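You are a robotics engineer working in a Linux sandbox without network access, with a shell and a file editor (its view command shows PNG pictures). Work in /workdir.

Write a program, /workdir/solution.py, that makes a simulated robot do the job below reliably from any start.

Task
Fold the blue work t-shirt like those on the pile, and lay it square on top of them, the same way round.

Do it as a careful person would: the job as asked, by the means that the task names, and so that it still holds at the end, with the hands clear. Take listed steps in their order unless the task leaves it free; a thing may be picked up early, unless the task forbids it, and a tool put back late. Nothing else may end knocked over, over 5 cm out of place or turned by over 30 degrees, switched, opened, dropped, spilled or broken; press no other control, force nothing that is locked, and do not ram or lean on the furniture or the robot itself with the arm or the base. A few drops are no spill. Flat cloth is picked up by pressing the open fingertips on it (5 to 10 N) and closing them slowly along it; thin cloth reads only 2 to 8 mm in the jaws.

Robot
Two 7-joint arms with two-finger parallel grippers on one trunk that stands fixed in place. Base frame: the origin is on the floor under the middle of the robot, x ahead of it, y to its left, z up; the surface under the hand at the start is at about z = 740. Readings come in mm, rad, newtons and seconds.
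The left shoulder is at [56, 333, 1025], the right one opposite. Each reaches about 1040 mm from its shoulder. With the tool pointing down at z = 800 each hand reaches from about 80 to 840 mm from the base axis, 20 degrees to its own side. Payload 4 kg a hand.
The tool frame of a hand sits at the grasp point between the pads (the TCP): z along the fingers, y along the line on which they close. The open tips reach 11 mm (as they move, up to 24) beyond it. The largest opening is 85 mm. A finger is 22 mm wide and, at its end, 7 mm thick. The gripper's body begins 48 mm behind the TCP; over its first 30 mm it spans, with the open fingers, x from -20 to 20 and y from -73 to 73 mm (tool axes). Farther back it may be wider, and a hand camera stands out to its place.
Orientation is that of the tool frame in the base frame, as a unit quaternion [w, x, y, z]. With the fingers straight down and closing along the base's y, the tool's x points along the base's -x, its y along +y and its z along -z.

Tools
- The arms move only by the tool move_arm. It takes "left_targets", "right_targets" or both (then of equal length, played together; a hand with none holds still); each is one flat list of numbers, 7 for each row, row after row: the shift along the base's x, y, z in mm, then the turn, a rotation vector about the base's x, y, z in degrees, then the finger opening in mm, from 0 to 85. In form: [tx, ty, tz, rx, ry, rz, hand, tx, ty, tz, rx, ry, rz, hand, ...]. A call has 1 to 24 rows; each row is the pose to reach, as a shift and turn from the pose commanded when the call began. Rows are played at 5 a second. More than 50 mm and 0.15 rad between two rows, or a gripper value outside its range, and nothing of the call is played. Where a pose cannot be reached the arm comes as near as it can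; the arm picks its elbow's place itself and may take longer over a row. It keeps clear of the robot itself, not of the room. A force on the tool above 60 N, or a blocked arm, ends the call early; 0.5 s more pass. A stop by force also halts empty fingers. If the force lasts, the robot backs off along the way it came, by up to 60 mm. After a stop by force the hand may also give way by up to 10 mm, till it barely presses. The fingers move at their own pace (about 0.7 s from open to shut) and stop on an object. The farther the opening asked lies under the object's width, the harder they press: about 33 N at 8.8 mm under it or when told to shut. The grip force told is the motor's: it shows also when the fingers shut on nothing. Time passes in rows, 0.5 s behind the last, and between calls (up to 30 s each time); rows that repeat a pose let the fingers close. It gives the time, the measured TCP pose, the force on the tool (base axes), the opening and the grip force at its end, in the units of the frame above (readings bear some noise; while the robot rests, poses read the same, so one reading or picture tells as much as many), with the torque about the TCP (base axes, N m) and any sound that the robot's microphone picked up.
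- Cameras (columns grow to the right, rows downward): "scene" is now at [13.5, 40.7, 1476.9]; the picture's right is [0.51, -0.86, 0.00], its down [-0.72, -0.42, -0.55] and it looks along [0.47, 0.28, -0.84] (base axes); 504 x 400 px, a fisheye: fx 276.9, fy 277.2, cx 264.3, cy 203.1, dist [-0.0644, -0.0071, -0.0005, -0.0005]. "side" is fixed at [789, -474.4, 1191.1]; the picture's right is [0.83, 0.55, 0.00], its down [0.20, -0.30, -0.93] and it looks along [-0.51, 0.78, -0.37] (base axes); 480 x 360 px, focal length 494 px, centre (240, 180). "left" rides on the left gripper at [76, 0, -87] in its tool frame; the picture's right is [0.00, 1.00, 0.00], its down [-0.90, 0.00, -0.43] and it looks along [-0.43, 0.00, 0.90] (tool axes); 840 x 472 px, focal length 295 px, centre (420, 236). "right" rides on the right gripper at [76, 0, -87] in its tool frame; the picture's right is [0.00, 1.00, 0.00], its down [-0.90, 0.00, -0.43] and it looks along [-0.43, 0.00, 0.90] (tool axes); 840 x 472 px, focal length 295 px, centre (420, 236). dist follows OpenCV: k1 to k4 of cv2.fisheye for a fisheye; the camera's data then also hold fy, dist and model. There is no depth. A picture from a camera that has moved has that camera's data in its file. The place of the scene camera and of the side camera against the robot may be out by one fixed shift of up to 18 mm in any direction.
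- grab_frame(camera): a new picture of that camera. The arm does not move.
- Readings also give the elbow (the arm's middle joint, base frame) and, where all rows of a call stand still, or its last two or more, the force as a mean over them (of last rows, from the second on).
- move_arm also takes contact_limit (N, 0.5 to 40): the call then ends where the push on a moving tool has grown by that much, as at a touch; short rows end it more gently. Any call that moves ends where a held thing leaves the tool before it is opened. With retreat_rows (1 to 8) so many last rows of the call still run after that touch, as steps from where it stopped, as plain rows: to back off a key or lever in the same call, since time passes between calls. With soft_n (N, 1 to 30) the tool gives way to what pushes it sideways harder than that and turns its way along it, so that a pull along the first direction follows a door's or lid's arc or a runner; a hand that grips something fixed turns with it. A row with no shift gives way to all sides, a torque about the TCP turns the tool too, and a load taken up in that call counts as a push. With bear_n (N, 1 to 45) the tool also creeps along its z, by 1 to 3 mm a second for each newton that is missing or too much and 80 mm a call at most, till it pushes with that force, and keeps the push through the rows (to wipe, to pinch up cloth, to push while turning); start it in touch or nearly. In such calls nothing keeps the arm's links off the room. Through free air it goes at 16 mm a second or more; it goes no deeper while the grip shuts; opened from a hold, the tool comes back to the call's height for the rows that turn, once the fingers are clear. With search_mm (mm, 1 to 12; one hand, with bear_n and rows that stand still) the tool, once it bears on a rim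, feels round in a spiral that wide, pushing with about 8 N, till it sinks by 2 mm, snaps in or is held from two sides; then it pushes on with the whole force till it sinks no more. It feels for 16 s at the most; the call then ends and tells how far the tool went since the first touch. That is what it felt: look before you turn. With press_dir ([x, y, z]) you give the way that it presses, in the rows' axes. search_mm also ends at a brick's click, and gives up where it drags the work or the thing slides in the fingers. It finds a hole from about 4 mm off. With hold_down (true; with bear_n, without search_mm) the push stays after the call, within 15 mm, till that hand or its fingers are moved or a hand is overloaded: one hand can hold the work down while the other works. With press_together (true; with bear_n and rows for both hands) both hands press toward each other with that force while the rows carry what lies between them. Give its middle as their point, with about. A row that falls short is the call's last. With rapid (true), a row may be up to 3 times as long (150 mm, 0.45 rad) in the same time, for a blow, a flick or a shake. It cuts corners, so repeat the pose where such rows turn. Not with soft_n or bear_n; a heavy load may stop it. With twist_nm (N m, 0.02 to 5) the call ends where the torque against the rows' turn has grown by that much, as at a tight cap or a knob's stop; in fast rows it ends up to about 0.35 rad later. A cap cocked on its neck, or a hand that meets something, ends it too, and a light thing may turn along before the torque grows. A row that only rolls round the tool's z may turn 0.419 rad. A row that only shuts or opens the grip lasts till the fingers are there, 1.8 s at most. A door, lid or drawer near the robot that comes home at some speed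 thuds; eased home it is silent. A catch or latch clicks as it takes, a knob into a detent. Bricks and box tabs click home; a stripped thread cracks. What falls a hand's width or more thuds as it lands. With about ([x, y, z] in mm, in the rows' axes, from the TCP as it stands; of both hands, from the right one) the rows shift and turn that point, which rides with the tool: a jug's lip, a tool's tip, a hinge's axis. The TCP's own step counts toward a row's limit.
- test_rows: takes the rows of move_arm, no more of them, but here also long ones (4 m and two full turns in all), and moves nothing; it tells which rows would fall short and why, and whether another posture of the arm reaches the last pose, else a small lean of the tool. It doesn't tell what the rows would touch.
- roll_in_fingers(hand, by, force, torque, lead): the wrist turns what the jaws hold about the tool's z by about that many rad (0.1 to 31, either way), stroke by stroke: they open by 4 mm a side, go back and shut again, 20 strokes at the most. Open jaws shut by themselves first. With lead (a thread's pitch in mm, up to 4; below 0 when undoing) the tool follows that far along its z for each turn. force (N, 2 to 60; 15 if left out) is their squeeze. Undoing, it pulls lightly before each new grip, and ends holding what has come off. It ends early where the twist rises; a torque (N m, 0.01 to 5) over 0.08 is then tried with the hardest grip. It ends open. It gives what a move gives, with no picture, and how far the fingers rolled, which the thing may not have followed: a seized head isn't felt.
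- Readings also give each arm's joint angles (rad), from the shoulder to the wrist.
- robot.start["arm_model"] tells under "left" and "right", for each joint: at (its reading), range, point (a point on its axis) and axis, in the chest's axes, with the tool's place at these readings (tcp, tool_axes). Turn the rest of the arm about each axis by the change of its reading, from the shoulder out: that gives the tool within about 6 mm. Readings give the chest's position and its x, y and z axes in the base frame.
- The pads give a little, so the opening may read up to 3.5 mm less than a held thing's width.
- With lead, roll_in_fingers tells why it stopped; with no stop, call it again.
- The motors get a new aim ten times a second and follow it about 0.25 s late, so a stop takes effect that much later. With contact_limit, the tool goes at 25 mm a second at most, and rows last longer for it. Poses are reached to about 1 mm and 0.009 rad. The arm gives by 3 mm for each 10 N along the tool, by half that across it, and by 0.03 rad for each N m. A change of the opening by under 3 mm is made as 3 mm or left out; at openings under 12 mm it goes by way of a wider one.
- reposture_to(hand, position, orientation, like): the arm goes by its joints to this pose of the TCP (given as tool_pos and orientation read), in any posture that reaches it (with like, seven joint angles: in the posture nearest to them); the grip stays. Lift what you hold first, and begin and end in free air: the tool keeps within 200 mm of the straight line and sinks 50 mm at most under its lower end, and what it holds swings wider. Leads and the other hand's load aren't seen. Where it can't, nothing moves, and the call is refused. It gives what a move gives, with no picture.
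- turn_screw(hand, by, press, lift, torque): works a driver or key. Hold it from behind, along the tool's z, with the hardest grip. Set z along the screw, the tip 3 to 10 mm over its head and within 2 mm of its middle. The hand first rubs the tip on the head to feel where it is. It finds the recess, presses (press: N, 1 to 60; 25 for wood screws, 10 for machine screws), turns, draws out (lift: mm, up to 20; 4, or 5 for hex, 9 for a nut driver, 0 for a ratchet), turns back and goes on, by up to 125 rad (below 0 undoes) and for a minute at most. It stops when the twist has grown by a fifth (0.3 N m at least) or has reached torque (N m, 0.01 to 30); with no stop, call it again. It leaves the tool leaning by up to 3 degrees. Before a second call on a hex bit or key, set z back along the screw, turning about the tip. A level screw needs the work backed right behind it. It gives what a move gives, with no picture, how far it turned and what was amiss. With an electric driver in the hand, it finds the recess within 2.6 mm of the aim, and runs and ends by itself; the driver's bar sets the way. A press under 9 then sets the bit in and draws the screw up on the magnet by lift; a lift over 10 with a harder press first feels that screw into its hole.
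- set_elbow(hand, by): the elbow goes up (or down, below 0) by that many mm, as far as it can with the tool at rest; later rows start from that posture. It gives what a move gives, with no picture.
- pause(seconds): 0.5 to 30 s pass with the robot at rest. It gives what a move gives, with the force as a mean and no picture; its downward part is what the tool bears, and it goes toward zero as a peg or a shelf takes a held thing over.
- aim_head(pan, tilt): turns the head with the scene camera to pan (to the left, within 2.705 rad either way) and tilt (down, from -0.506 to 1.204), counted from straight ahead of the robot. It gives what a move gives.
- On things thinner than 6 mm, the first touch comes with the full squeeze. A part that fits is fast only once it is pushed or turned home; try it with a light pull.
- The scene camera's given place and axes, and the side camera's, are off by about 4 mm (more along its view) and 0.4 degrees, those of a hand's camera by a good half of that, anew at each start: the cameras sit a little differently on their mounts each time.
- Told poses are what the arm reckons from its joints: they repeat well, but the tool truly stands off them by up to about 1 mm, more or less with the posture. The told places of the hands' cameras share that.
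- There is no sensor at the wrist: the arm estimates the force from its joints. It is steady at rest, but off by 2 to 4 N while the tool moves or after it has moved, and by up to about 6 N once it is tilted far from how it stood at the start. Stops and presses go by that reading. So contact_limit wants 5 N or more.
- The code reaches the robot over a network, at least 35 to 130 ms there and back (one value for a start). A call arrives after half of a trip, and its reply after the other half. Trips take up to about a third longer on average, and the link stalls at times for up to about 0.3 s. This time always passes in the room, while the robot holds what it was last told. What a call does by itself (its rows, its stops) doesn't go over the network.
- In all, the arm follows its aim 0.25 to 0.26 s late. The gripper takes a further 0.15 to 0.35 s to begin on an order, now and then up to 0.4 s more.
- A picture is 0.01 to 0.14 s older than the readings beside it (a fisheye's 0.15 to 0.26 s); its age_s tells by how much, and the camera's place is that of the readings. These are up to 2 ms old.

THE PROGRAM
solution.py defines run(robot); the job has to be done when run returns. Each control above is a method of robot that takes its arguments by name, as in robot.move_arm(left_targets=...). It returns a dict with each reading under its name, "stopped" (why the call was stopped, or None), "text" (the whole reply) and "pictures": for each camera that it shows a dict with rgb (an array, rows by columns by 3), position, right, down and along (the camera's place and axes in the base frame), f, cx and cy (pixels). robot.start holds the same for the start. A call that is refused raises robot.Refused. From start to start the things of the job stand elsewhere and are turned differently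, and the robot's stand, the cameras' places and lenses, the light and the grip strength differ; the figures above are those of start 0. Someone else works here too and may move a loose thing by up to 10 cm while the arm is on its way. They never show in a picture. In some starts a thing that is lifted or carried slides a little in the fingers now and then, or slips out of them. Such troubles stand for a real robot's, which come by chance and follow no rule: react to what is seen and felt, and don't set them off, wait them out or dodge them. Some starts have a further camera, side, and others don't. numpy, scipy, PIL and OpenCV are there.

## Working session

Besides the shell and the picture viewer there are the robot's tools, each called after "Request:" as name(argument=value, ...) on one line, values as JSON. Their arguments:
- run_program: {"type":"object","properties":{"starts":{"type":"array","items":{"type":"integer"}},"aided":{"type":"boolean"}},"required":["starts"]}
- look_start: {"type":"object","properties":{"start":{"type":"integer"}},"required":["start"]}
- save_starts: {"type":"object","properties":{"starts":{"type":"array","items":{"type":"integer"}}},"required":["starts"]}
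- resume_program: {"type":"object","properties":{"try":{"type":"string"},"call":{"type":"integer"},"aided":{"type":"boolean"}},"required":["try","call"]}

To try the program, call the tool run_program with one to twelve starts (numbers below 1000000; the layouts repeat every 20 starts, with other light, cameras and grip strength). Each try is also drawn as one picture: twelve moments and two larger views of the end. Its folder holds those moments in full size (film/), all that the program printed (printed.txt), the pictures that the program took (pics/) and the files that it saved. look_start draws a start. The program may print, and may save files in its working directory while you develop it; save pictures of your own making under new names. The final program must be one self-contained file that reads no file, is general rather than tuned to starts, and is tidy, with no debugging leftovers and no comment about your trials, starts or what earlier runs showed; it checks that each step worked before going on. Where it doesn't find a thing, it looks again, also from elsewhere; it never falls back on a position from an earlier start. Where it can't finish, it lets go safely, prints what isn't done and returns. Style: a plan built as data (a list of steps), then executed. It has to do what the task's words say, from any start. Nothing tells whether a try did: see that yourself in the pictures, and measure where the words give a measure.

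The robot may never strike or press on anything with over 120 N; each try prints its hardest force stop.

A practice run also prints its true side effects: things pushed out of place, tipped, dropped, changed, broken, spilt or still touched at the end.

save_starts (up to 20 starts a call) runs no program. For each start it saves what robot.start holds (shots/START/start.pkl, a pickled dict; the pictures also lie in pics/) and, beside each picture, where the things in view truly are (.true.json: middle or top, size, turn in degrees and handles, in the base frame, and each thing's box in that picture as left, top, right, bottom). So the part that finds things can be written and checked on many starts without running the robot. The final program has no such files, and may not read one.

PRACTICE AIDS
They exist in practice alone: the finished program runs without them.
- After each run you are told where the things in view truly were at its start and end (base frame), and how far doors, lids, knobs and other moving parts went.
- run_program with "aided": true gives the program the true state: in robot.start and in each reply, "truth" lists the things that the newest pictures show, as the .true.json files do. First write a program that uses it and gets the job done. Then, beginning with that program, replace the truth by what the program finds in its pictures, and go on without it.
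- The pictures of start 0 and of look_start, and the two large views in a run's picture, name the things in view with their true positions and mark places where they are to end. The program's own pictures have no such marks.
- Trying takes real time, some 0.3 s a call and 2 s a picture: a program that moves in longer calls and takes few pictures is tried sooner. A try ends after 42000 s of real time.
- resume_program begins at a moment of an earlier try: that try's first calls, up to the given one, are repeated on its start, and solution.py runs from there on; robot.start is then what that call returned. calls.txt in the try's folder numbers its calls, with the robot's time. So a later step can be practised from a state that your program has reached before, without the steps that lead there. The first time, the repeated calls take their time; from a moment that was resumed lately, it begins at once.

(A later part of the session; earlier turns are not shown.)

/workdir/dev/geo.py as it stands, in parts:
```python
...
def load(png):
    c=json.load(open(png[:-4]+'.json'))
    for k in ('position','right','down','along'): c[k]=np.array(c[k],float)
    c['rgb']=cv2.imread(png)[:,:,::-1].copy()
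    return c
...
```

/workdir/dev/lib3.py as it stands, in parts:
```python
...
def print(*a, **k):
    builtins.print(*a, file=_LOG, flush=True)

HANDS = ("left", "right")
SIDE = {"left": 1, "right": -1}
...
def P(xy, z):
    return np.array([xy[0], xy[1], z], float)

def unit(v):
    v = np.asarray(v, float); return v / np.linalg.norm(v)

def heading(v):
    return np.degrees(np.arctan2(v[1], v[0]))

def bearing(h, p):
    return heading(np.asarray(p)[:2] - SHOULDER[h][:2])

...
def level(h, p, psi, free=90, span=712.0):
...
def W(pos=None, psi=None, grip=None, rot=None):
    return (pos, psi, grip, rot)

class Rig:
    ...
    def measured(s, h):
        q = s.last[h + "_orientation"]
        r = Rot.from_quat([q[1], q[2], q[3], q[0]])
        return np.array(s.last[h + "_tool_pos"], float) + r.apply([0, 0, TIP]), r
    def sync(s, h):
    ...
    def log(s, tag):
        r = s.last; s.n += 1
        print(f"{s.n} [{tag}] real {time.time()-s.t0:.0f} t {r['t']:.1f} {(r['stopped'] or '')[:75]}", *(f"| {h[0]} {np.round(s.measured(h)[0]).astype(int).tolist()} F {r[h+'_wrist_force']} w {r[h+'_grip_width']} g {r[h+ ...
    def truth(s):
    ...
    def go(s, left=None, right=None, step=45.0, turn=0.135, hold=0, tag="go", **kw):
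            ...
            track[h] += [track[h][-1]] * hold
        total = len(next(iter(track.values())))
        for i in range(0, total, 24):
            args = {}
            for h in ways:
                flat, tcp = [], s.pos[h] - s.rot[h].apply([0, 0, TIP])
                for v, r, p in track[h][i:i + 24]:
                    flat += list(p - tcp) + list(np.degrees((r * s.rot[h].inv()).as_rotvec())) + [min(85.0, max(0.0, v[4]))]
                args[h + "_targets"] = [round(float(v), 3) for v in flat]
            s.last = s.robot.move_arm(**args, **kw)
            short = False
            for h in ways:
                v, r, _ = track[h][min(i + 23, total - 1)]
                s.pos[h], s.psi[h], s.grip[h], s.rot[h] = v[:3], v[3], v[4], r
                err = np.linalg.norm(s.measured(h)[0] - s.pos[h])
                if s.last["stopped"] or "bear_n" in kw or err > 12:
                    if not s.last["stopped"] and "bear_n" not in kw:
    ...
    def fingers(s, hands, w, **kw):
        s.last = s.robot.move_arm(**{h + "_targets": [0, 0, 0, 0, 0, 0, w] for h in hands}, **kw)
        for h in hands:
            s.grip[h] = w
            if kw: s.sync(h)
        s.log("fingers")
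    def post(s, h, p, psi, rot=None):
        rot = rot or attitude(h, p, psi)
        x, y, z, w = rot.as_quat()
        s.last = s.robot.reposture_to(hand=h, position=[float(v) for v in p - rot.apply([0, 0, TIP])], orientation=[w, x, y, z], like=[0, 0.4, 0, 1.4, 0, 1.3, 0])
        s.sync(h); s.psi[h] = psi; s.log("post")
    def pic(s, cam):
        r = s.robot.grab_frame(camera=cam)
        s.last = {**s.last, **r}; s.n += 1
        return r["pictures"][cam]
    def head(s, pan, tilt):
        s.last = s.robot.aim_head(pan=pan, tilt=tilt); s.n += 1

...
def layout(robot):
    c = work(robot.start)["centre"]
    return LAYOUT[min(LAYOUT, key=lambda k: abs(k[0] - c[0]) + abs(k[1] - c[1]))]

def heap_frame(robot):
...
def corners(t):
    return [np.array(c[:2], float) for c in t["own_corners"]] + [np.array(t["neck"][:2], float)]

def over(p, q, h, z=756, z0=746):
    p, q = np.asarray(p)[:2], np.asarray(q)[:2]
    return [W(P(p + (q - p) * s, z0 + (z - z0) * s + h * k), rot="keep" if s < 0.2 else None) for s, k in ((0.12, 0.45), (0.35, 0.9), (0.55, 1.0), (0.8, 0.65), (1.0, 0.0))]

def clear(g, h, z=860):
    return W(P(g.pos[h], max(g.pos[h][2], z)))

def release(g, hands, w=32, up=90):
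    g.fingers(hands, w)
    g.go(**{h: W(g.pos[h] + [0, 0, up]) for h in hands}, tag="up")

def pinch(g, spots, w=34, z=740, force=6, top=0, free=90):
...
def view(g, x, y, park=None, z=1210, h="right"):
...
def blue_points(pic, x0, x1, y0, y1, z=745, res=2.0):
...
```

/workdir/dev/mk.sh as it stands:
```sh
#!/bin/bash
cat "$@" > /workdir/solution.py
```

View /workdir/v/m.png

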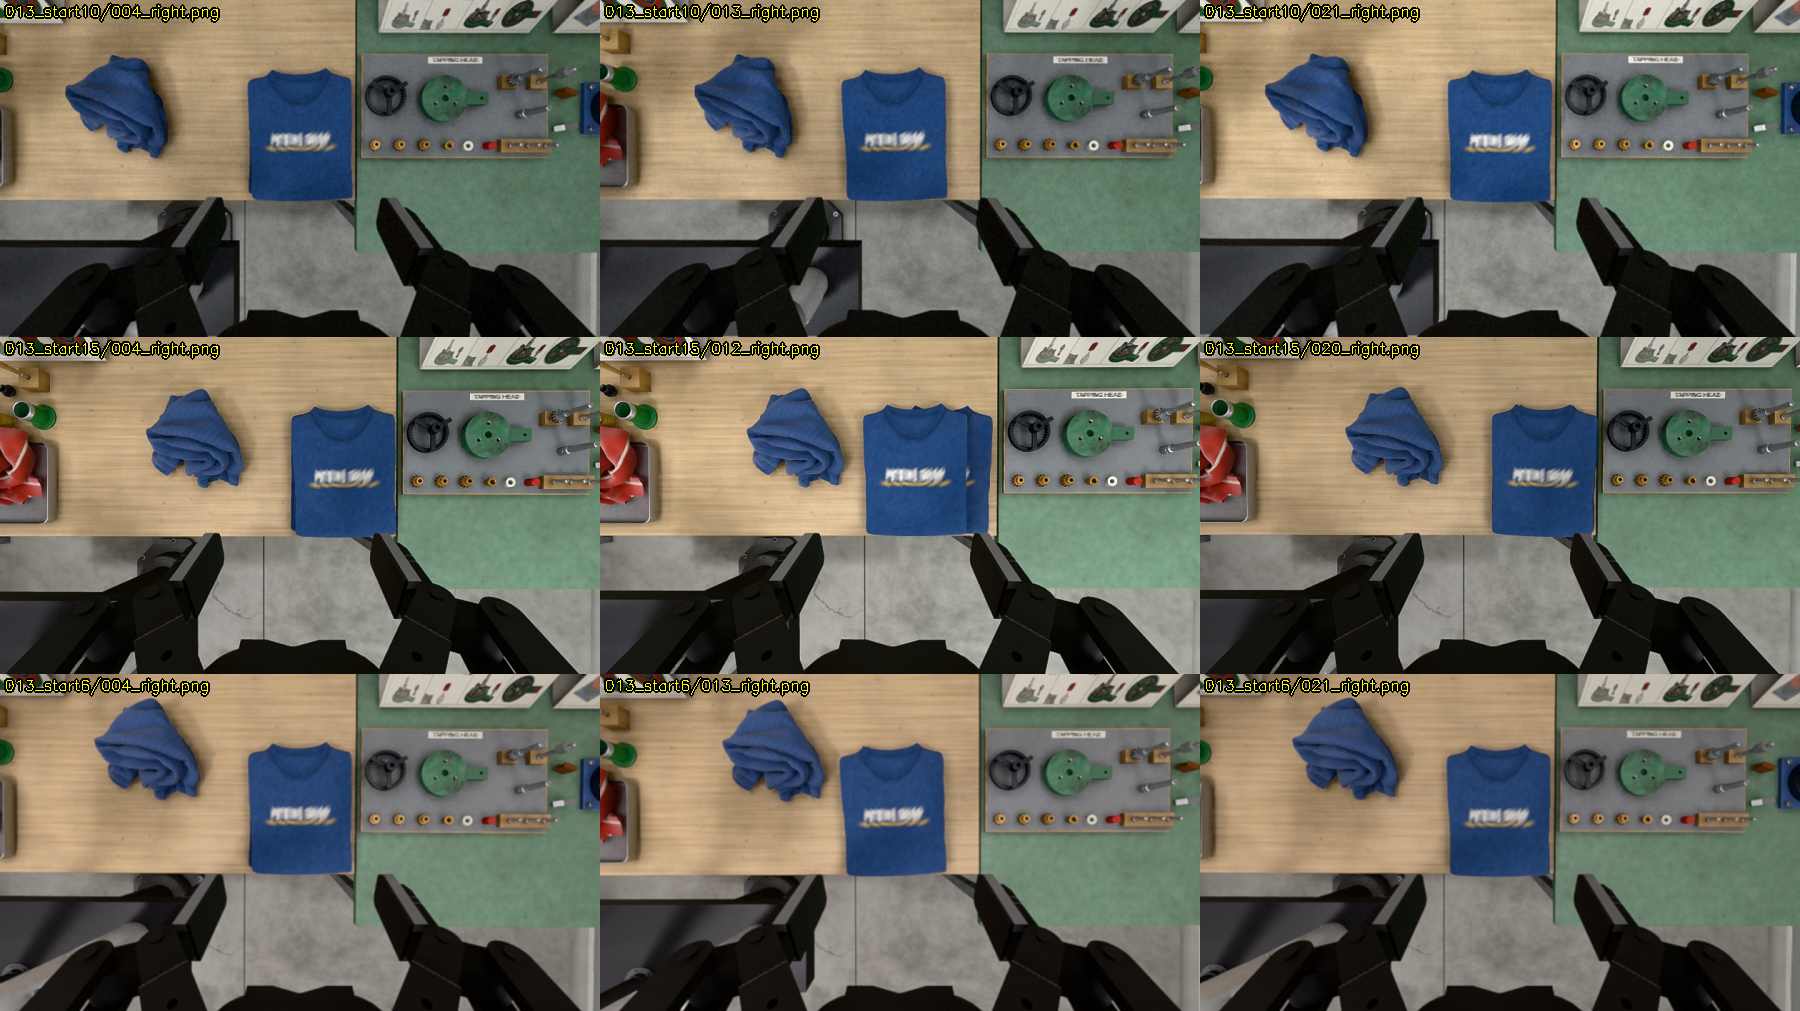

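```bash
cd /workdir/dev; cat > e10.py <<'E'

def push(g, y0, y1, x, low=738):
    s = np.sign(y1 - y0)
    a, b = np.array([x, y0]), np.array([x, y1])
    psi, r = level("right", P(a, low), -90, 0)
    a[1] -= s * 40 * max(0, -s * r.apply([0, 0, 1])[1])
    psi, r = level("right", P(a, low), -90, 0)
    _, r1 = level("right", P(b, low), -90, 0)
    g.go(right=[clear(g, "right"), W(P(a, 860), psi, 85), W(P(a, 790), rot=r)], tag="above")
    g.go(right=W(P(a, low), rot=r), contact_limit=6, step=12, tag="in")
    g.go(right=W(P(b, g.pos["right"][2]), rot=r1), step=14, tag="push")
    g.go(right=[W(g.pos["right"] - [0, s * 8, 0], rot="keep"), W(g.pos["right"] + [0, -s * 8, 110])], tag="out")

def both(g, T, pts, half, psis=None, **kw):
    g.go(**{h: [W(T(x, y + SIDE[h] * half, z), None if psis is None else SIDE[h] * psis) for x, y, z in pts] for h in HANDS}, **kw)

def swap(g, robot, T, v):
    f, ang = heap_frame(robot)
    a, b = f(515, 165), f(458, -38)
    pinch(g, {"left": (a, 0), "right": (b, 0)}, 40)
    A, B = f(600, 240), f(385, 190)
    c = (A + B) / 2
    c[1] = max(c[1], -270); c[0] = max(c[0], T(470, 0, 0)[0])
    c[1] = min(c[1], T(0, 300, 0)[1])
    be = np.radians((bearing("left", c) + bearing("right", c)) / 2)
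    e = np.array([np.cos(be), np.sin(be)])
    A, B = c + 118 * e, c - 118 * e
    pl, rl = level("left", P(A, 745), -45); pr, rr = level("right", P(B, 745), 0)
    pr = np.degrees(be) - 180 + 90
    pr, rr = level("right", P(B, 745), pr)
    mid = (b + B) / 2; mid[0] = min(b[0], B[0]) - 20
    g.go(left=[W(P(a, 790)), W(P((a + A) / 2 + [0, 30], 830), pl), W(P(A, 800)), W(P(A, 748), rot=rl)],
         right=[W(P(b, 790)), W(P(mid, 830), pr), W(P(B, 800)), W(P(B, 748), rot=rr)], tag="wheel")
    g.fingers(HANDS, 40)
    n = np.array([-e[1], e[0]])
    g.go(left=[W(P(A, 860)), W(P(A + 120 * n - 40 * e, 880)), W(P(B + 230 * n + 40 * e, 880))], right=[W(P(B, 860)), W(P(B - 120 * n + 40 * e, 880)), W(P(A - 230 * n - 40 * e, 880))], tag="change")
    g.pic("scene"); g.truth()
    pinch(g, {"right": (A - 4 * n, np.degrees(be) + 45), "left": (B - 4 * n, np.degrees(be) + 90)}, 40)
    g.go(left=[W(P(B, 850)), W(P(B + 90 * n + 20 * e, 950), 0)], right=[W(P(A, 850)), W(P(A - 150 * n - 40 * e, 950), 0)], tag="part")
    yc = 122
    g.go(right=[W(T(400, yc - 250, 1180)), W(T(370, yc - 350, 1290)), W(T(370, yc - 350, 1210)), W(T(600, yc - 280, 1010)), W(T(680, yc - 210, 880)), W(T(680, yc - 210, 770))],
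         left=[W(T(400, yc + 150, 1180)), W(T(370, yc + 220, 1250)), W(T(370, yc + 220, 1170)), W(T(600, yc + 240, 980)), W(T(680, yc + 230, 900)), W(T(680, yc + 230, 830))], tag="lay1")
    g.fingers(HANDS, 40)

def look(g, T, y=122):
    return view(g, *T(365, y, 0)[:2], park=T(400, 620, 1050) if T(0, 0, 0)[1] < -200 else np.array([330.0, 600, 1150]))

def zlay(g, T, v):
    pic, t = look(g, T)
    b, a, _, _, _ = corners(t)
    if a[1] > b[1]:
        raise RuntimeError("not swapped")
    e = unit(b - a); n = np.array([e[1], -e[0]])
    a, b = a + 14 * e + 12 * n, b - 14 * e + 12 * n
    ps = v["psi"]
    pinch(g, {"left": (b, -ps), "right": (a, ps)})
    x0, yc = v["x0"], 122
    both(g, T, [(430, yc, 950), (360, yc, 1250), (x0, yc, 1415)], 208, tag="lift", hold=2)
    g.pic("scene"); g.truth()
    far = v["far"]
    both(g, T, [(x0 + 3, yc, 1375), (x0 + 85, yc, 1300), (x0 + far + 15, yc, 1385 - far), (x0 + far - 40, yc, 1320 - far), (x0 + 170, yc, 815), (x0 + 112, yc, 760)], 208, tag="zlay", step=40)
    release(g, HANDS)

def shape(g, T, y=122):
    pic, t = look(g, T, y)
    x0, y0, _ = T(270, -195, 0); x1, y1, _ = T(980, 480, 0)
    pts = blue_points(pic, x0, x1, y0, y1)
    N = corners(t)[4]
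    u = np.array([1.0, 0])
    for _ in range(3):
        l = np.array([-u[1], u[0]]); U, V = (pts - N) @ u, (pts - N) @ l
        vs = np.arange(-110, 111, 10); us = np.array([U[np.abs(V - q) < 5].max() for q in vs])
        k, c = np.polyfit(vs, us, 1)
        u = unit(u - k * l)
    l = np.array([-u[1], u[0]]); U, V = (pts - N) @ u, (pts - N) @ l
    L = c
    tips = U[np.abs(V) < 110].min()
    edge = lambda s, uu: (s * V[np.abs(U - uu) < 6]).max()
    print("   shape N", N, "dir", round(heading(u), 1), "L", round(L), "tips", round(tips), "left", [round(edge(1, q)) for q in range(50, int(L) - 5, 40)], "right", [round(edge(-1, q)) for q in range(50, int(L) - 5, 40)])
    return N, u, l, L, tips, edge

def sides(g, T, v):
    N, u, l, L, tips, edge = shape(g, T)
    half = v["half"]
    def spot(s, kind):
        if kind == "corner":
            uu = L - 22; vv = edge(s, L - 35) - 16
        elif kind == "sleeve":
            uu = 135; vv = min(edge(s, uu) - 22, 275)
        else:
            uu = 215; vv = edge(s, uu) - 18
        return N + u * uu + l * s * vv, N + u * uu + l * s * (2 * half - vv), vv - half
    def fold(jobs):
        jobs = {h: j for h, j in jobs.items() if j[2] > 0}
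        if not jobs:
            return
        pinch(g, {h: (j[0], j[3]) for h, j in jobs.items()})
        g.go(**{h: over(j[0], j[1], 15 + 0.8 * j[2], 760) for h, j in jobs.items()}, step=25, tag="fold")
        release(g, list(jobs))
    if v["sides"] == "pair":
        for s in (1, -1):
            near, far = ("left", "right") if s < 0 else ("right", "left")
            fold({far: spot(s, "corner") + (0,), near: spot(s, "sleeve") + (SIDE[near] * 90,)})
            N, u, l, L, tips, edge = shape(g, T)
    else:
        for kind in v["sides"]:
            fold({h: spot(SIDE[h], kind) + (SIDE[h] * v["spsi"],) for h in HANDS} if kind == "corner" else {"left": spot(1, kind) + (0,)})
            if kind != "corner":
                g.go(left=W(g.pos["left"] + [0, 200, 60]))
                fold({"right": spot(-1, kind) + (0,)})
            N, u, l, L, tips, edge = shape(g, T)
    return N, u, l, L, tips, edge

def place(g, T, v, S):
    N, u, l, L, tips, edge = S
    dx, dy, _ = T(0, 0, 0)
    need = 330 - np.sqrt(1015 ** 2 - (675 + dx - 60) ** 2) - (-352 + 122 + dy)
    shift = need if need > 0 else 0
    if shift:
        g.go(left=W(T(400, 620, 1050)))
        push(g, -508 + dy, -494 + dy + shift, 480 + dx)
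        view(g, 370 + dx, -352 + shift + dy)
    ins = v["ins"]
    a, b = N + u * (L - 12) + l * (edge(1, L - 30) - ins), N + u * (L - 12) - l * (edge(-1, L - 30) - ins)
    pinch(g, {"left": (a, 90), "right": (b, -90)}, 44, 740, top=14)
    half = np.linalg.norm(a - b) / 2
    yc = -352 + shift
    m = (a + b) / 2 - [dx, dy]
    H = L - tips - 12
    both(g, T, [(m[0] - 15, m[1], 830), (m[0] - 110, m[1], 1000), (m[0] - 160, m[1], 800 + H + 10), (640, yc, 800 + H + 10), (668, yc, 795 + H)], half, 90, hold=3, tag="carry")
    g.pic("scene")
    both(g, T, [(665, yc, 775 + H), (590, yc, 705 + H), (375, yc, 850), (318, yc, 792)], half, step=35, tag="lay")
    release(g, HANDS, 40)
    view(g, 365 + dx, yc + dy, park=T(400, 300, 1050))
    if shift:
        push(g, yc + dy + 185, -352 + dy + 152, 480 + dx)
        view(g, 365 + dx, -352 + dy)

VARIANTS = {
    0: dict(psi=50, x0=315, far=400, half=135, sides=("sleeve", "corner"), spsi=90, ins=16),
    13: dict(psi=50, x0=315, far=370, half=135, sides=("corner", "sleeve"), spsi=90, ins=16),
    4: dict(psi=30, x0=315, far=430, half=135, sides="pair", spsi=0, ins=22),
    12: dict(psi=70, x0=315, far=400, half=135, sides=("middle", "corner"), spsi=60, ins=22),
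    6: dict(psi=50, x0=315, far=400, half=135, sides=("corner", "sleeve"), spsi=60, ins=16),
    10: dict(psi=50, x0=315, far=400, half=135, sides=("sleeve", "corner"), spsi=60, ins=22),
}

def run(robot):
    g = Rig(robot)
    k = layout(robot); dx, dy = OFF[k]; v = VARIANTS[k]
    T = lambda x, y, z: np.array([x + dx, y + dy, z], float)
    try:
        g.head(np.arctan2(122 + dy, 500 + dx), 0.9)
        g.post("left", g.pos["left"], 0); g.post("right", g.pos["right"], 0)
        look(g, T, 60)
        swap(g, robot, T, v)
        zlay(g, T, v)
        place(g, T, v, sides(g, T, v))
    except Exception:
        print(traceback.format_exc())
E
cat > dry.py <<'E'
import sys,pickle,runpy,numpy as np,json,glob,os,cv2
from scipy.spatial.transform import Rotation as Rot
OFF = {0:(0,0),1:(0,-400),2:(-50,-150),3:(0,-100),4:(-100,-100),5:(-100,-100),6:(-50,-450),7:(-50,-350),8:(0,0),9:(-100,-100),10:(0,-300),11:(0,0),12:(0,-100),13:(0,0),14:(-100,-100),15:(50,-550),16:(-100,-100),17:(0,0),18:(-100,-400),19:(-100,-450)}
class Fake:
    class Refused(Exception): pass
    def __init__(s,k):
        s.start=pickle.load(open(f'/workdir/shots/{k}/start.pkl','rb'))
        s.start['truth']=json.load(open(f'/workdir/shots/{k}/pics/000_scene.true.json'))['things']
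        s.st=dict(s.start); s.off=np.array(OFF[k],float); s.looks=0
    def move_arm(s,**kw):
        for h in('left','right'):
            if h+'_targets' in kw:
                r=np.array(kw[h+'_targets']).reshape(-1,7);assert len(r)<=24
                a=np.vstack([np.zeros(7),r]);m=3 if kw.get('rapid') else 1
                assert np.linalg.norm(np.diff(a[:,:3],axis=0),axis=1).max()<=50*m,'step'
                R=Rot.from_rotvec(a[:,3:6],degrees=True);assert (R[1:]*R[:-1].inv()).magnitude().max()<=0.15*m,'turn'
                q=s.st[h+'_orientation'];q0=Rot.from_quat(list(q[1:])+[q[0]])
                wr=np.array(s.st[h+'_tool_pos'])+a[:,:3]-(R*q0).apply([0,0,310.])
                n=np.linalg.norm(wr-[60,330 if h=='left' else -330,1025],axis=1)
                if n.max()>728 or n.min()<250: print('  reach',h,round(n.min()),round(n.max()),'t',round(s.st['t']),np.round(np.array(s.st[h+'_tool_pos'])+r[-1,:3]))
                s.st[h+'_tool_pos']=list(np.array(s.st[h+'_tool_pos'])+r[-1,:3]);n=len(r)
                q=(R[-1]*q0).as_quat();s.st[h+'_orientation']=[q[3],*q[:3]]
        s.st['t']+=n*0.2+0.6
        return dict(s.st)
    def reposture_to(s,hand,position,orientation,like=None):
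        s.st[hand+'_tool_pos']=position;s.st[hand+'_orientation']=orientation;return dict(s.st)
    def grab_frame(s,camera):
        if camera=='right': s.looks+=1
        o=s.off; im=np.full((1000,1000,3),(200,170,120),np.uint8)
        w=235 if s.looks<5 else 140
        poly=np.array([[320,42],[340,122],[320,202],[400,122+w+25],[590,122+w+20],[600,122+w],[688,122+w],[688,122-w],[600,122-w],[590,122-w-20],[400,122-w-25]],float)
        cv2.fillPoly(im,[np.c_[500+122-poly[:,1],1000-poly[:,0]].astype(np.int32)],(50,80,150))
        pic=dict(rgb=im,position=[500+o[0],122+o[1],1745],right=[0,-1,0],down=[-1,0,0],along=[0,0,-1],f=1000,cx=500,cy=500)
        if s.looks>=2:
            s.st['truth']=[dict(name='work',centre=[500,0,0],own_corners=[[*(p+o),742] for p in np.array([[400,320],[400,-80],[680,-100],[680,350]])],neck=[*(o+[340,122]),742],lies_open=0)]
        return {**s.st,'pictures':{camera:pic}}
    def __getattr__(s,n): return lambda **k: dict(s.st)
os.makedirs('/tmp/dry',exist_ok=True);os.chdir('/tmp/dry')
for k in sys.argv[1:]:
    f=Fake(int(k));runpy.run_path('/workdir/solution.py')['run'](f);print(k,'ok',f.st['t']); os.system('grep -A12 Traceback log.txt')
E
bash mk.sh lib3.py e10.py; python3 dry.py 0 13 4 12 10 6; cat /tmp/dry/log.txt | sed 's/F \[[^]]*\] w [0-9.]* g [0-9.]*//g'| grep -v "pile\|truth" | cut -c1-200
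```

```text
0 ok 129.99999999999997
13 ok 129.99999999999997
4 ok 125.60000000000001
12 ok 133.40000000000003
10 ok 155.0
6 ok 157.40000000000003
2 [post] real 0 t 0.0  | l [454, -66, 1095]  | r [453, -601, 1037] 
3 [post] real 0 t 0.0  | l [454, -66, 1095]  | r [453, -601, 1037] 
4 [view] real 0 t 2.2  | l [350, 170, 1050]  | r [315, -390, 1210] 
6 [down] real 0 t 6.4  | l [512, -290, 756]  | r [474, -498, 756] 
7 [touch] real 0 t 7.6  | l [512, -290, 726]  | r [474, -498, 756] 
8 [touch] real 0 t 8.8  | l [512, -290, 726]  | r [474, -498, 726] 
9 [fingers] real 0 t 9.6  | l [512, -290, 726]  | r [474, -498, 726] 
10 [wheel] real 0 t 14.8  | l [595, -285, 748]  | r [374, -200, 748] 
11 [fingers] real 0 t 15.6  | l [595, -285, 748]  | r [374, -200, 748] 
12 [change] real 0 t 18.4  | l [494, 0, 880]  | r [475, -485, 880] 
14 [down] real 0 t 23.4  | l [373, -204, 756]  | r [593, -288, 756] 
15 [touch] real 0 t 24.6  | l [373, -204, 756]  | r [593, -288, 726] 
16 [touch] real 0 t 25.8  | l [373, -204, 726]  | r [593, -288, 726] 
17 [fingers] real 0 t 26.6  | l [373, -204, 726]  | r [593, -288, 726] 
18 [part] real 0 t 29.6  | l [425, -124, 950]  | r [504, -411, 950] 
19 [lay1] real 0 t 35.0  | l [610, -95, 920]  | r [610, -556, 913] 
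20 [lay1] real 0 t 36.4  | l [630, -98, 830]  | r [630, -538, 770] 
21 [fingers] real 0 t 37.2  | l [630, -98, 830]  | r [630, -538, 770] 
22 [view] real 0 t 40.6  | l [350, 170, 1050]  | r [315, -328, 1210] 
24 [down] real 0 t 44.4  | l [362, -144, 756]  | r [362, -516, 756] 
25 [touch] real 0 t 45.6  | l [362, -144, 726]  | r [362, -516, 756] 
26 [touch] real 0 t 46.8  | l [362, -144, 726]  | r [362, -516, 726] 
27 [fingers] real 0 t 47.6  | l [362, -144, 726]  | r [362, -516, 726] 
28 [lift] real 0 t 52.0  | l [265, -120, 1415]  | r [265, -536, 1415] 
30 [zlay] real 0 t 57.4  | l [498, -120, 850]  | r [498, -536, 850] 
31 [zlay] real 0 t 58.8  | l [377, -120, 760]  | r [377, -536, 760] 
32 [fingers] real 0 t 59.6  | l [377, -120, 760]  | r [377, -536, 760] 
33 [up] real 1 t 60.6  | l [377, -120, 850]  | r [377, -536, 850] 
34 [view] real 1 t 63.4  | l [350, 170, 1050]  | r [315, -328, 1210] 
   shape N [ 290. -328.] dir 0.0 L 348 tips -20 left [247, 259, 257, 257, 255, 255, 235, 235] right [247, 259, 257, 257, 255, 255, 235, 235]
36 [down] real 1 t 67.6  | l [616, -109, 756]  | r [616, -547, 756] 
37 [touch] real 1 t 68.8  | l [616, -109, 726]  | r [616, -547, 756] 
38 [touch] real 1 t 70.0  | l [616, -109, 726]  | r [616, -547, 726] 
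39 [fingers] real 1 t 70.8  | l [616, -109, 726]  | r [616, -547, 726] 
40 [fold] real 1 t 74.0  | l [616, -277, 760]  | r [616, -379, 760] 
41 [fingers] real 1 t 74.8  | l [616, -277, 760]  | r [616, -379, 760] 
42 [up] real 1 t 75.8  | l [616, -277, 850]  | r [616, -379, 850] 
43 [view] real 1 t 79.2  | l [350, 170, 1050]  | r [315, -328, 1210] 
   shape N [ 290. -328.] dir 0.0 L 348 tips -20 left [247, 259, 257, 257, 255, 255, 235, 235] right [247, 259, 257, 257, 255, 255, 235, 235]
45 [down] real 1 t 82.2  | l [425, -93, 756]  | r [315, -328, 1210] 
46 [touch] real 1 t 83.4  | l [425, -93, 726]  | r [315, -328, 1210] 
47 [fingers] real 1 t 84.2  | l [425, -93, 726]  | r [315, -328, 1210] 
48 [fold] real 1 t 87.6  | l [425, -293, 760]  | r [315, -328, 1210] 
49 [fingers] real 1 t 88.4  | l [425, -293, 760]  | r [315, -328, 1210] 
50 [up] real 1 t 89.4  | l [425, -293, 850]  | r [315, -328, 1210] 
51 [go] real 1 t 91.0  | l [425, -93, 910]  | r [315, -328, 1210] 
52 [down] real 1 t 94.8  | l [425, -93, 910]  | r [425, -563, 756] 
53 [touch] real 1 t 96.0  | l [425, -93, 910]  | r [425, -563, 726] 
54 [fingers] real 1 t 96.8  | l [425, -93, 910]  | r [425, -563, 726] 
55 [fold] real 1 t 100.2  | l [425, -93, 910]  | r [425, -363, 760] 
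56 [fingers] real 1 t 101.0  | l [425, -93, 910]  | r [425, -363, 760] 
57 [up] real 1 t 102.0  | l [425, -93, 910]  | r [425, -363, 850] 
58 [view] real 1 t 104.6  | l [350, 170, 1050]  | r [315, -328, 1210] 
   shape N [ 290. -328.] dir 0.0 L 348 tips -20 left [159, 163, 163, 161, 161, 159, 139, 139] right [159, 163, 163, 161, 161, 159, 139, 139]
60 [go] real 1 t 105.4  | l [350, 170, 1050]  | r [315, -328, 1210] 
61 [above] real 1 t 110.4  | l [350, 170, 1050]  | r [430, -961, 790] 
62 [in] real 1 t 112.0  | l [350, 170, 1050]  | r [430, -961, 738] 
63 [push] real 1 t 115.2  | l [350, 170, 1050]  | r [430, -777, 738] 
64 [out] real 1 t 116.6  | l [350, 170, 1050]  | r [430, -785, 848] 
65 [view] real 1 t 120.0  | l [350, 170, 1050]  | r [320, -635, 1210] 
67 [down] real 1 t 124.2  | l [626, -205, 770]  | r [626, -451, 770] 
68 [touch] real 1 t 125.8  | l [626, -205, 726]  | r [626, -451, 770] 
69 [touch] real 1 t 127.4  | l [626, -205, 726]  | r [626, -451, 726] 
70 [fingers] real 1 t 128.2  | l [626, -205, 726]  | r [626, -451, 726] 
71 [carry] real 1 t 133.6  | l [618, -512, 1151]  | r [618, -758, 1151] 
72 [carry] real 1 t 134.4  | l [618, -512, 1151]  | r [618, -758, 1151] 
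74 [lay] real 1 t 138.2  | l [268, -512, 792]  | r [268, -758, 792] 
75 [fingers] real 1 t 139.0  | l [268, -512, 792]  | r [268, -758, 792] 
76 [up] real 1 t 140.0  | l [268, -512, 882]  | r [268, -758, 882] 
77 [view] real 1 t 143.4  | l [350, -150, 1050]  | r [315, -635, 1210] 
79 [above] real 1 t 147.4  | l [350, -150, 1050]  | r [430, -450, 790] 
80 [in] real 1 t 149.0  | l [350, -150, 1050]  | r [430, -450, 738] 
81 [push] real 1 t 152.6  | l [350, -150, 1050]  | r [430, -650, 738] 
82 [out] real 1 t 154.0  | l [350, -150, 1050]  | r [430, -642, 848] 
83 [view] real 1 t 157.4  | l [350, -150, 1050]  | r [315, -802, 1210] 
```

```bash
cd /workdir/dev; python3 - <<'E'
s=open('e10.py').read()
old=s[s.index("        g.go(**{h: over(j[0]"):s.index("    if v[\"sides\"] == \"pair\"")]
new='''        for group in ([list(jobs)] if v["sides"] == "pair" else [[h] for h in jobs]):
            g.go(**{h: over(jobs[h][0], jobs[h][1], 15 + 0.8 * jobs[h][2], 760) for h in group}, step=25, tag="fold")
            g.fingers(group, 32)
            g.go(**{h: [W(g.pos[h] + [0, 0, 70]), W(g.pos[h] + [0, 150 * SIDE[h], 120])] for h in group}, tag="up")
'''
s=s.replace(old,new)
old=s[s.index("            fold({h: spot(SIDE[h], kind)"):s.index("            N, u, l, L, tips, edge = shape(g, T)\n    return")]
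s=s.replace(old,'''            fold({h: spot(SIDE[h], kind) + (SIDE[h] * v["spsi"] if kind == "corner" else 0,) for h in HANDS})\n''')
open('e10.py','w').write(s)
E
bash mk.sh lib3.py e10.py; python3 dry.py 0 13 4 12 10 6
```

```text
0 ok 132.4
13 ok 132.4
4 ok 126.00000000000001
12 ok 135.20000000000005
10 ok 157.60000000000002
6 ok 160.00000000000003
```

Request:
run_program(starts=[0,13,4,12,10,6], aided=true)

```text
start 0: the program ran to its end; ended at 182 s after 71 calls; force stops 0; side effects: none; picture: runs/014_start0/film.png
truly, at the start (base frame, mm): blue work t-shirt middle [571.0, 43.0, 777.0], its own corners (two of the hem, then the upper outer ends) [[466.0, 22.0, 742.0], [571.0, 77.0, 742.0], [502.0, 172.0, 741.0], [513.0, -3.0, 741.0]], the middle of its top edge [696.0, 124.0, 742.0], 14% lying open; folded blue t-shirt middle [481.0, -352.0, 769.0], turned -89.0 degrees; folded blue t-shirt middle [498.0, -347.0, 749.0], turned -91.0 degrees; red towel middle [482.0, 597.0, 767.0], its own corners [[453.0, 618.0, 745.0], [409.0, 495.0, 745.0], [559.0, 553.0, 768.0], [577.0, 715.0, 741.0]], 25% lying open; brush pot middle [636.0, 495.0, 765.0], turned -90.0 degrees; steel tray middle [447.0, 587.0, 752.0], turned -90.0 degrees
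truly, at the end (base frame, mm): blue work t-shirt middle [500.0, -348.0, 786.0], its own corners (two of the hem, then the upper outer ends) [[525.0, -162.0, 742.0], [503.0, -495.0, 772.0], [630.0, -536.0, 774.0], [573.0, -226.0, 792.0]], the middle of its top edge [573.0, -261.0, 781.0], 35% lying open; red towel middle [482.0, 597.0, 767.0], its own corners [[453.0, 618.0, 745.0], [409.0, 495.0, 745.0], [559.0, 553.0, 768.0], [577.0, 715.0, 741.0]], 25% lying open; steel tray middle [447.0, 587.0, 752.0], turned -90.0 degrees; brush pot middle [636.0, 495.0, 765.0], turned -90.0 degrees

start 13: the program ran to its end; ended at 161 s after 59 calls; force stops 0; side effects: none; picture: runs/014_start13/film.png
truly, at the start (base frame, mm): blue work t-shirt middle [595.0, 124.0, 777.0], its own corners (two of the hem, then the upper outer ends) [[521.0, 47.0, 742.0], [576.0, 152.0, 742.0], [465.0, 190.0, 741.0], [574.0, 53.0, 741.0]], the middle of its top edge [651.0, 261.0, 742.0], 14% lying open; brush pot middle [636.0, 495.0, 765.0], turned -90.0 degrees; folded blue t-shirt middle [481.0, -352.0, 769.0], turned -89.0 degrees; folded blue t-shirt middle [498.0, -347.0, 749.0], turned -91.0 degrees; pot brush middle [734.0, 505.0, 802.0], turned -90.0 degrees; red towel middle [482.0, 597.0, 767.0], its own corners [[453.0, 618.0, 745.0], [409.0, 495.0, 745.0], [559.0, 553.0, 768.0], [577.0, 715.0, 741.0]], 25% lying open
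truly, at the end (base frame, mm): blue work t-shirt middle [464.0, 89.0, 758.0], its own corners (two of the hem, then the upper outer ends) [[430.0, 181.0, 784.0], [475.0, -80.0, 758.0], [397.0, -6.0, 772.0], [470.0, 242.0, 753.0]], the middle of its top edge [327.0, 129.0, 742.0], 27% lying open; red towel middle [482.0, 597.0, 767.0], its own corners [[453.0, 618.0, 745.0], [409.0, 495.0, 745.0], [559.0, 553.0, 768.0], [577.0, 715.0, 741.0]], 25% lying open; steel tray middle [447.0, 587.0, 752.0], turned -90.0 degrees

start 4: the program ran to its end; ended at 192 s after 65 calls; force stops 0; side effects: none; picture: runs/014_start4/film.png
truly, at the start (base frame, mm): blue work t-shirt middle [431.0, -20.0, 777.0], its own corners (two of the hem, then the upper outer ends) [[344.0, -82.0, 742.0], [418.0, 11.0, 742.0], [317.0, 70.0, 741.0], [397.0, -86.0, 741.0]], the middle of its top edge [513.0, 103.0, 742.0], 14% lying open; brush pot middle [536.0, 395.0, 765.0], turned -90.0 degrees; pot brush middle [634.0, 405.0, 802.0], turned -90.0 degrees; folded blue t-shirt middle [381.0, -452.0, 769.0], turned -89.0 degrees; folded blue t-shirt middle [398.0, -447.0, 749.0], turned -91.0 degrees; red towel middle [382.0, 497.0, 767.0], its own corners [[353.0, 518.0, 745.0], [309.0, 395.0, 745.0], [459.0, 453.0, 768.0], [477.0, 615.0, 741.0]], 25% lying open; brush block middle [634.0, 405.0, 753.0], turned -90.0 degrees; pot strainer middle [520.0, 491.0, 760.0], turned -90.0 degrees
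truly, at the end (base frame, mm): blue work t-shirt middle [376.0, -455.0, 795.0], its own corners (two of the hem, then the upper outer ends) [[401.0, -390.0, 781.0], [421.0, -514.0, 780.0], [494.0, -597.0, 759.0], [446.0, -339.0, 781.0]], the middle of its top edge [501.0, -432.0, 781.0], 27% lying open; red towel middle [382.0, 497.0, 767.0], its own corners [[353.0, 518.0, 745.0], [309.0, 395.0, 745.0], [459.0, 453.0, 768.0], [477.0, 615.0, 741.0]], 25% lying open; steel tray middle [347.0, 487.0, 752.0], turned -90.0 degrees; brush pot middle [536.0, 395.0, 765.0], turned -90.0 degrees

start 12: the program ran to its end; ended at 177 s after 67 calls; force stops 0; side effects: none; picture: runs/014_start12/film.png
truly, at the start (base frame, mm): blue work t-shirt middle [497.0, 15.0, 777.0], its own corners (two of the hem, then the upper outer ends) [[391.0, 18.0, 742.0], [505.0, 48.0, 742.0], [459.0, 156.0, 741.0], [430.0, -17.0, 741.0]], the middle of its top edge [637.0, 66.0, 742.0], 14% lying open; red towel middle [482.0, 497.0, 767.0], its own corners [[453.0, 518.0, 745.0], [409.0, 395.0, 745.0], [559.0, 453.0, 768.0], [577.0, 615.0, 741.0]], 25% lying open; brush pot middle [636.0, 395.0, 765.0], turned -90.0 degrees; steel tray middle [447.0, 487.0, 752.0], turned -90.0 degrees
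truly, at the end (base frame, mm): blue work t-shirt middle [554.0, -568.0, 796.0], its own corners (two of the hem, then the upper outer ends) [[651.0, -475.0, 788.0], [578.0, -659.0, 772.0], [656.0, -624.0, 755.0], [713.0, -469.0, 762.0]], the middle of its top edge [600.0, -428.0, 786.0], 22% lying open; red towel middle [482.0, 497.0, 767.0], its own corners [[453.0, 518.0, 745.0], [409.0, 395.0, 745.0], [559.0, 453.0, 768.0], [577.0, 615.0, 741.0]], 25% lying open; steel tray middle [447.0, 487.0, 752.0], turned -90.0 degrees; brush pot middle [636.0, 395.0, 765.0], turned -90.0 degrees

start 10: the program ran to its end; ended at 220 s after 84 calls; force stops 0; side effects: none; picture: runs/014_start10/film.png
truly, at the start (base frame, mm): blue work t-shirt middle [555.0, -187.0, 777.0], its own corners (two of the hem, then the upper outer ends) [[448.0, -188.0, 742.0], [561.0, -154.0, 742.0], [511.0, -47.0, 741.0], [489.0, -222.0, 741.0]], the middle of its top edge [692.0, -131.0, 742.0], 14% lying open; folded blue t-shirt middle [481.0, -652.0, 769.0], turned -89.0 degrees; red towel middle [482.0, 297.0, 767.0], its own corners [[453.0, 318.0, 745.0], [409.0, 195.0, 745.0], [559.0, 253.0, 768.0], [577.0, 415.0, 741.0]], 25% lying open; steel tray middle [447.0, 287.0, 752.0], turned -90.0 degrees; folded blue t-shirt middle [498.0, -647.0, 749.0], turned -91.0 degrees; brush pot middle [636.0, 195.0, 765.0], turned -90.0 degrees
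truly, at the end (base frame, mm): blue work t-shirt middle [464.0, -185.0, 754.0], its own corners (two of the hem, then the upper outer ends) [[443.0, -85.0, 752.0], [425.0, -322.0, 752.0], [350.0, -366.0, 757.0], [370.0, -102.0, 775.0]], the middle of its top edge [296.0, -173.0, 707.0], 39% lying open; red towel middle [482.0, 297.0, 767.0], its own corners [[453.0, 318.0, 745.0], [409.0, 195.0, 745.0], [559.0, 253.0, 768.0], [577.0, 415.0, 741.0]], 25% lying open; steel tray middle [447.0, 287.0, 752.0], turned -90.0 degrees; brush pot middle [636.0, 195.0, 765.0], turned -90.0 degrees

start 6: the program ran to its end; ended at 198 s after 75 calls; force stops 0; side effects: none; picture: runs/014_start6/film.png
truly, at the start (base frame, mm): blue work t-shirt middle [579.0, -406.0, 777.0], its own corners (two of the hem, then the upper outer ends) [[477.0, -437.0, 742.0], [576.0, -373.0, 742.0], [498.0, -284.0, 741.0], [525.0, -458.0, 741.0]], the middle of its top edge [695.0, -314.0, 742.0], 14% lying open; folded blue t-shirt middle [431.0, -802.0, 769.0], turned -89.0 degrees; folded blue t-shirt middle [448.0, -797.0, 749.0], turned -91.0 degrees; pot brush middle [684.0, 55.0, 802.0], turned -90.0 degrees; brush pot middle [586.0, 45.0, 765.0], turned -90.0 degrees; red towel middle [433.0, 147.0, 767.0], its own corners [[403.0, 168.0, 745.0], [359.0, 45.0, 745.0], [509.0, 103.0, 768.0], [527.0, 264.0, 741.0]], 25% lying open; steel tray middle [397.0, 137.0, 752.0], turned -90.0 degrees; pot strainer middle [570.0, 141.0, 760.0], turned -90.0 degrees; brush block middle [684.0, 55.0, 753.0], turned -90.0 degrees
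truly, at the end (base frame, mm): blue work t-shirt middle [429.0, -654.0, 786.0], its own corners (two of the hem, then the upper outer ends) [[518.0, -618.0, 770.0], [446.0, -635.0, 748.0], [418.0, -622.0, 744.0], [569.0, -641.0, 770.0]], the middle of its top edge [555.0, -650.0, 753.0], 13% lying open; red towel middle [433.0, 147.0, 767.0], its own corners [[403.0, 168.0, 745.0], [359.0, 45.0, 745.0], [509.0, 103.0, 768.0], [527.0, 264.0, 741.0]], 25% lying open; steel tray middle [397.0, 137.0, 752.0], turned -90.0 degrees; brush pot middle [586.0, 45.0, 765.0], turned -90.0 degrees
```

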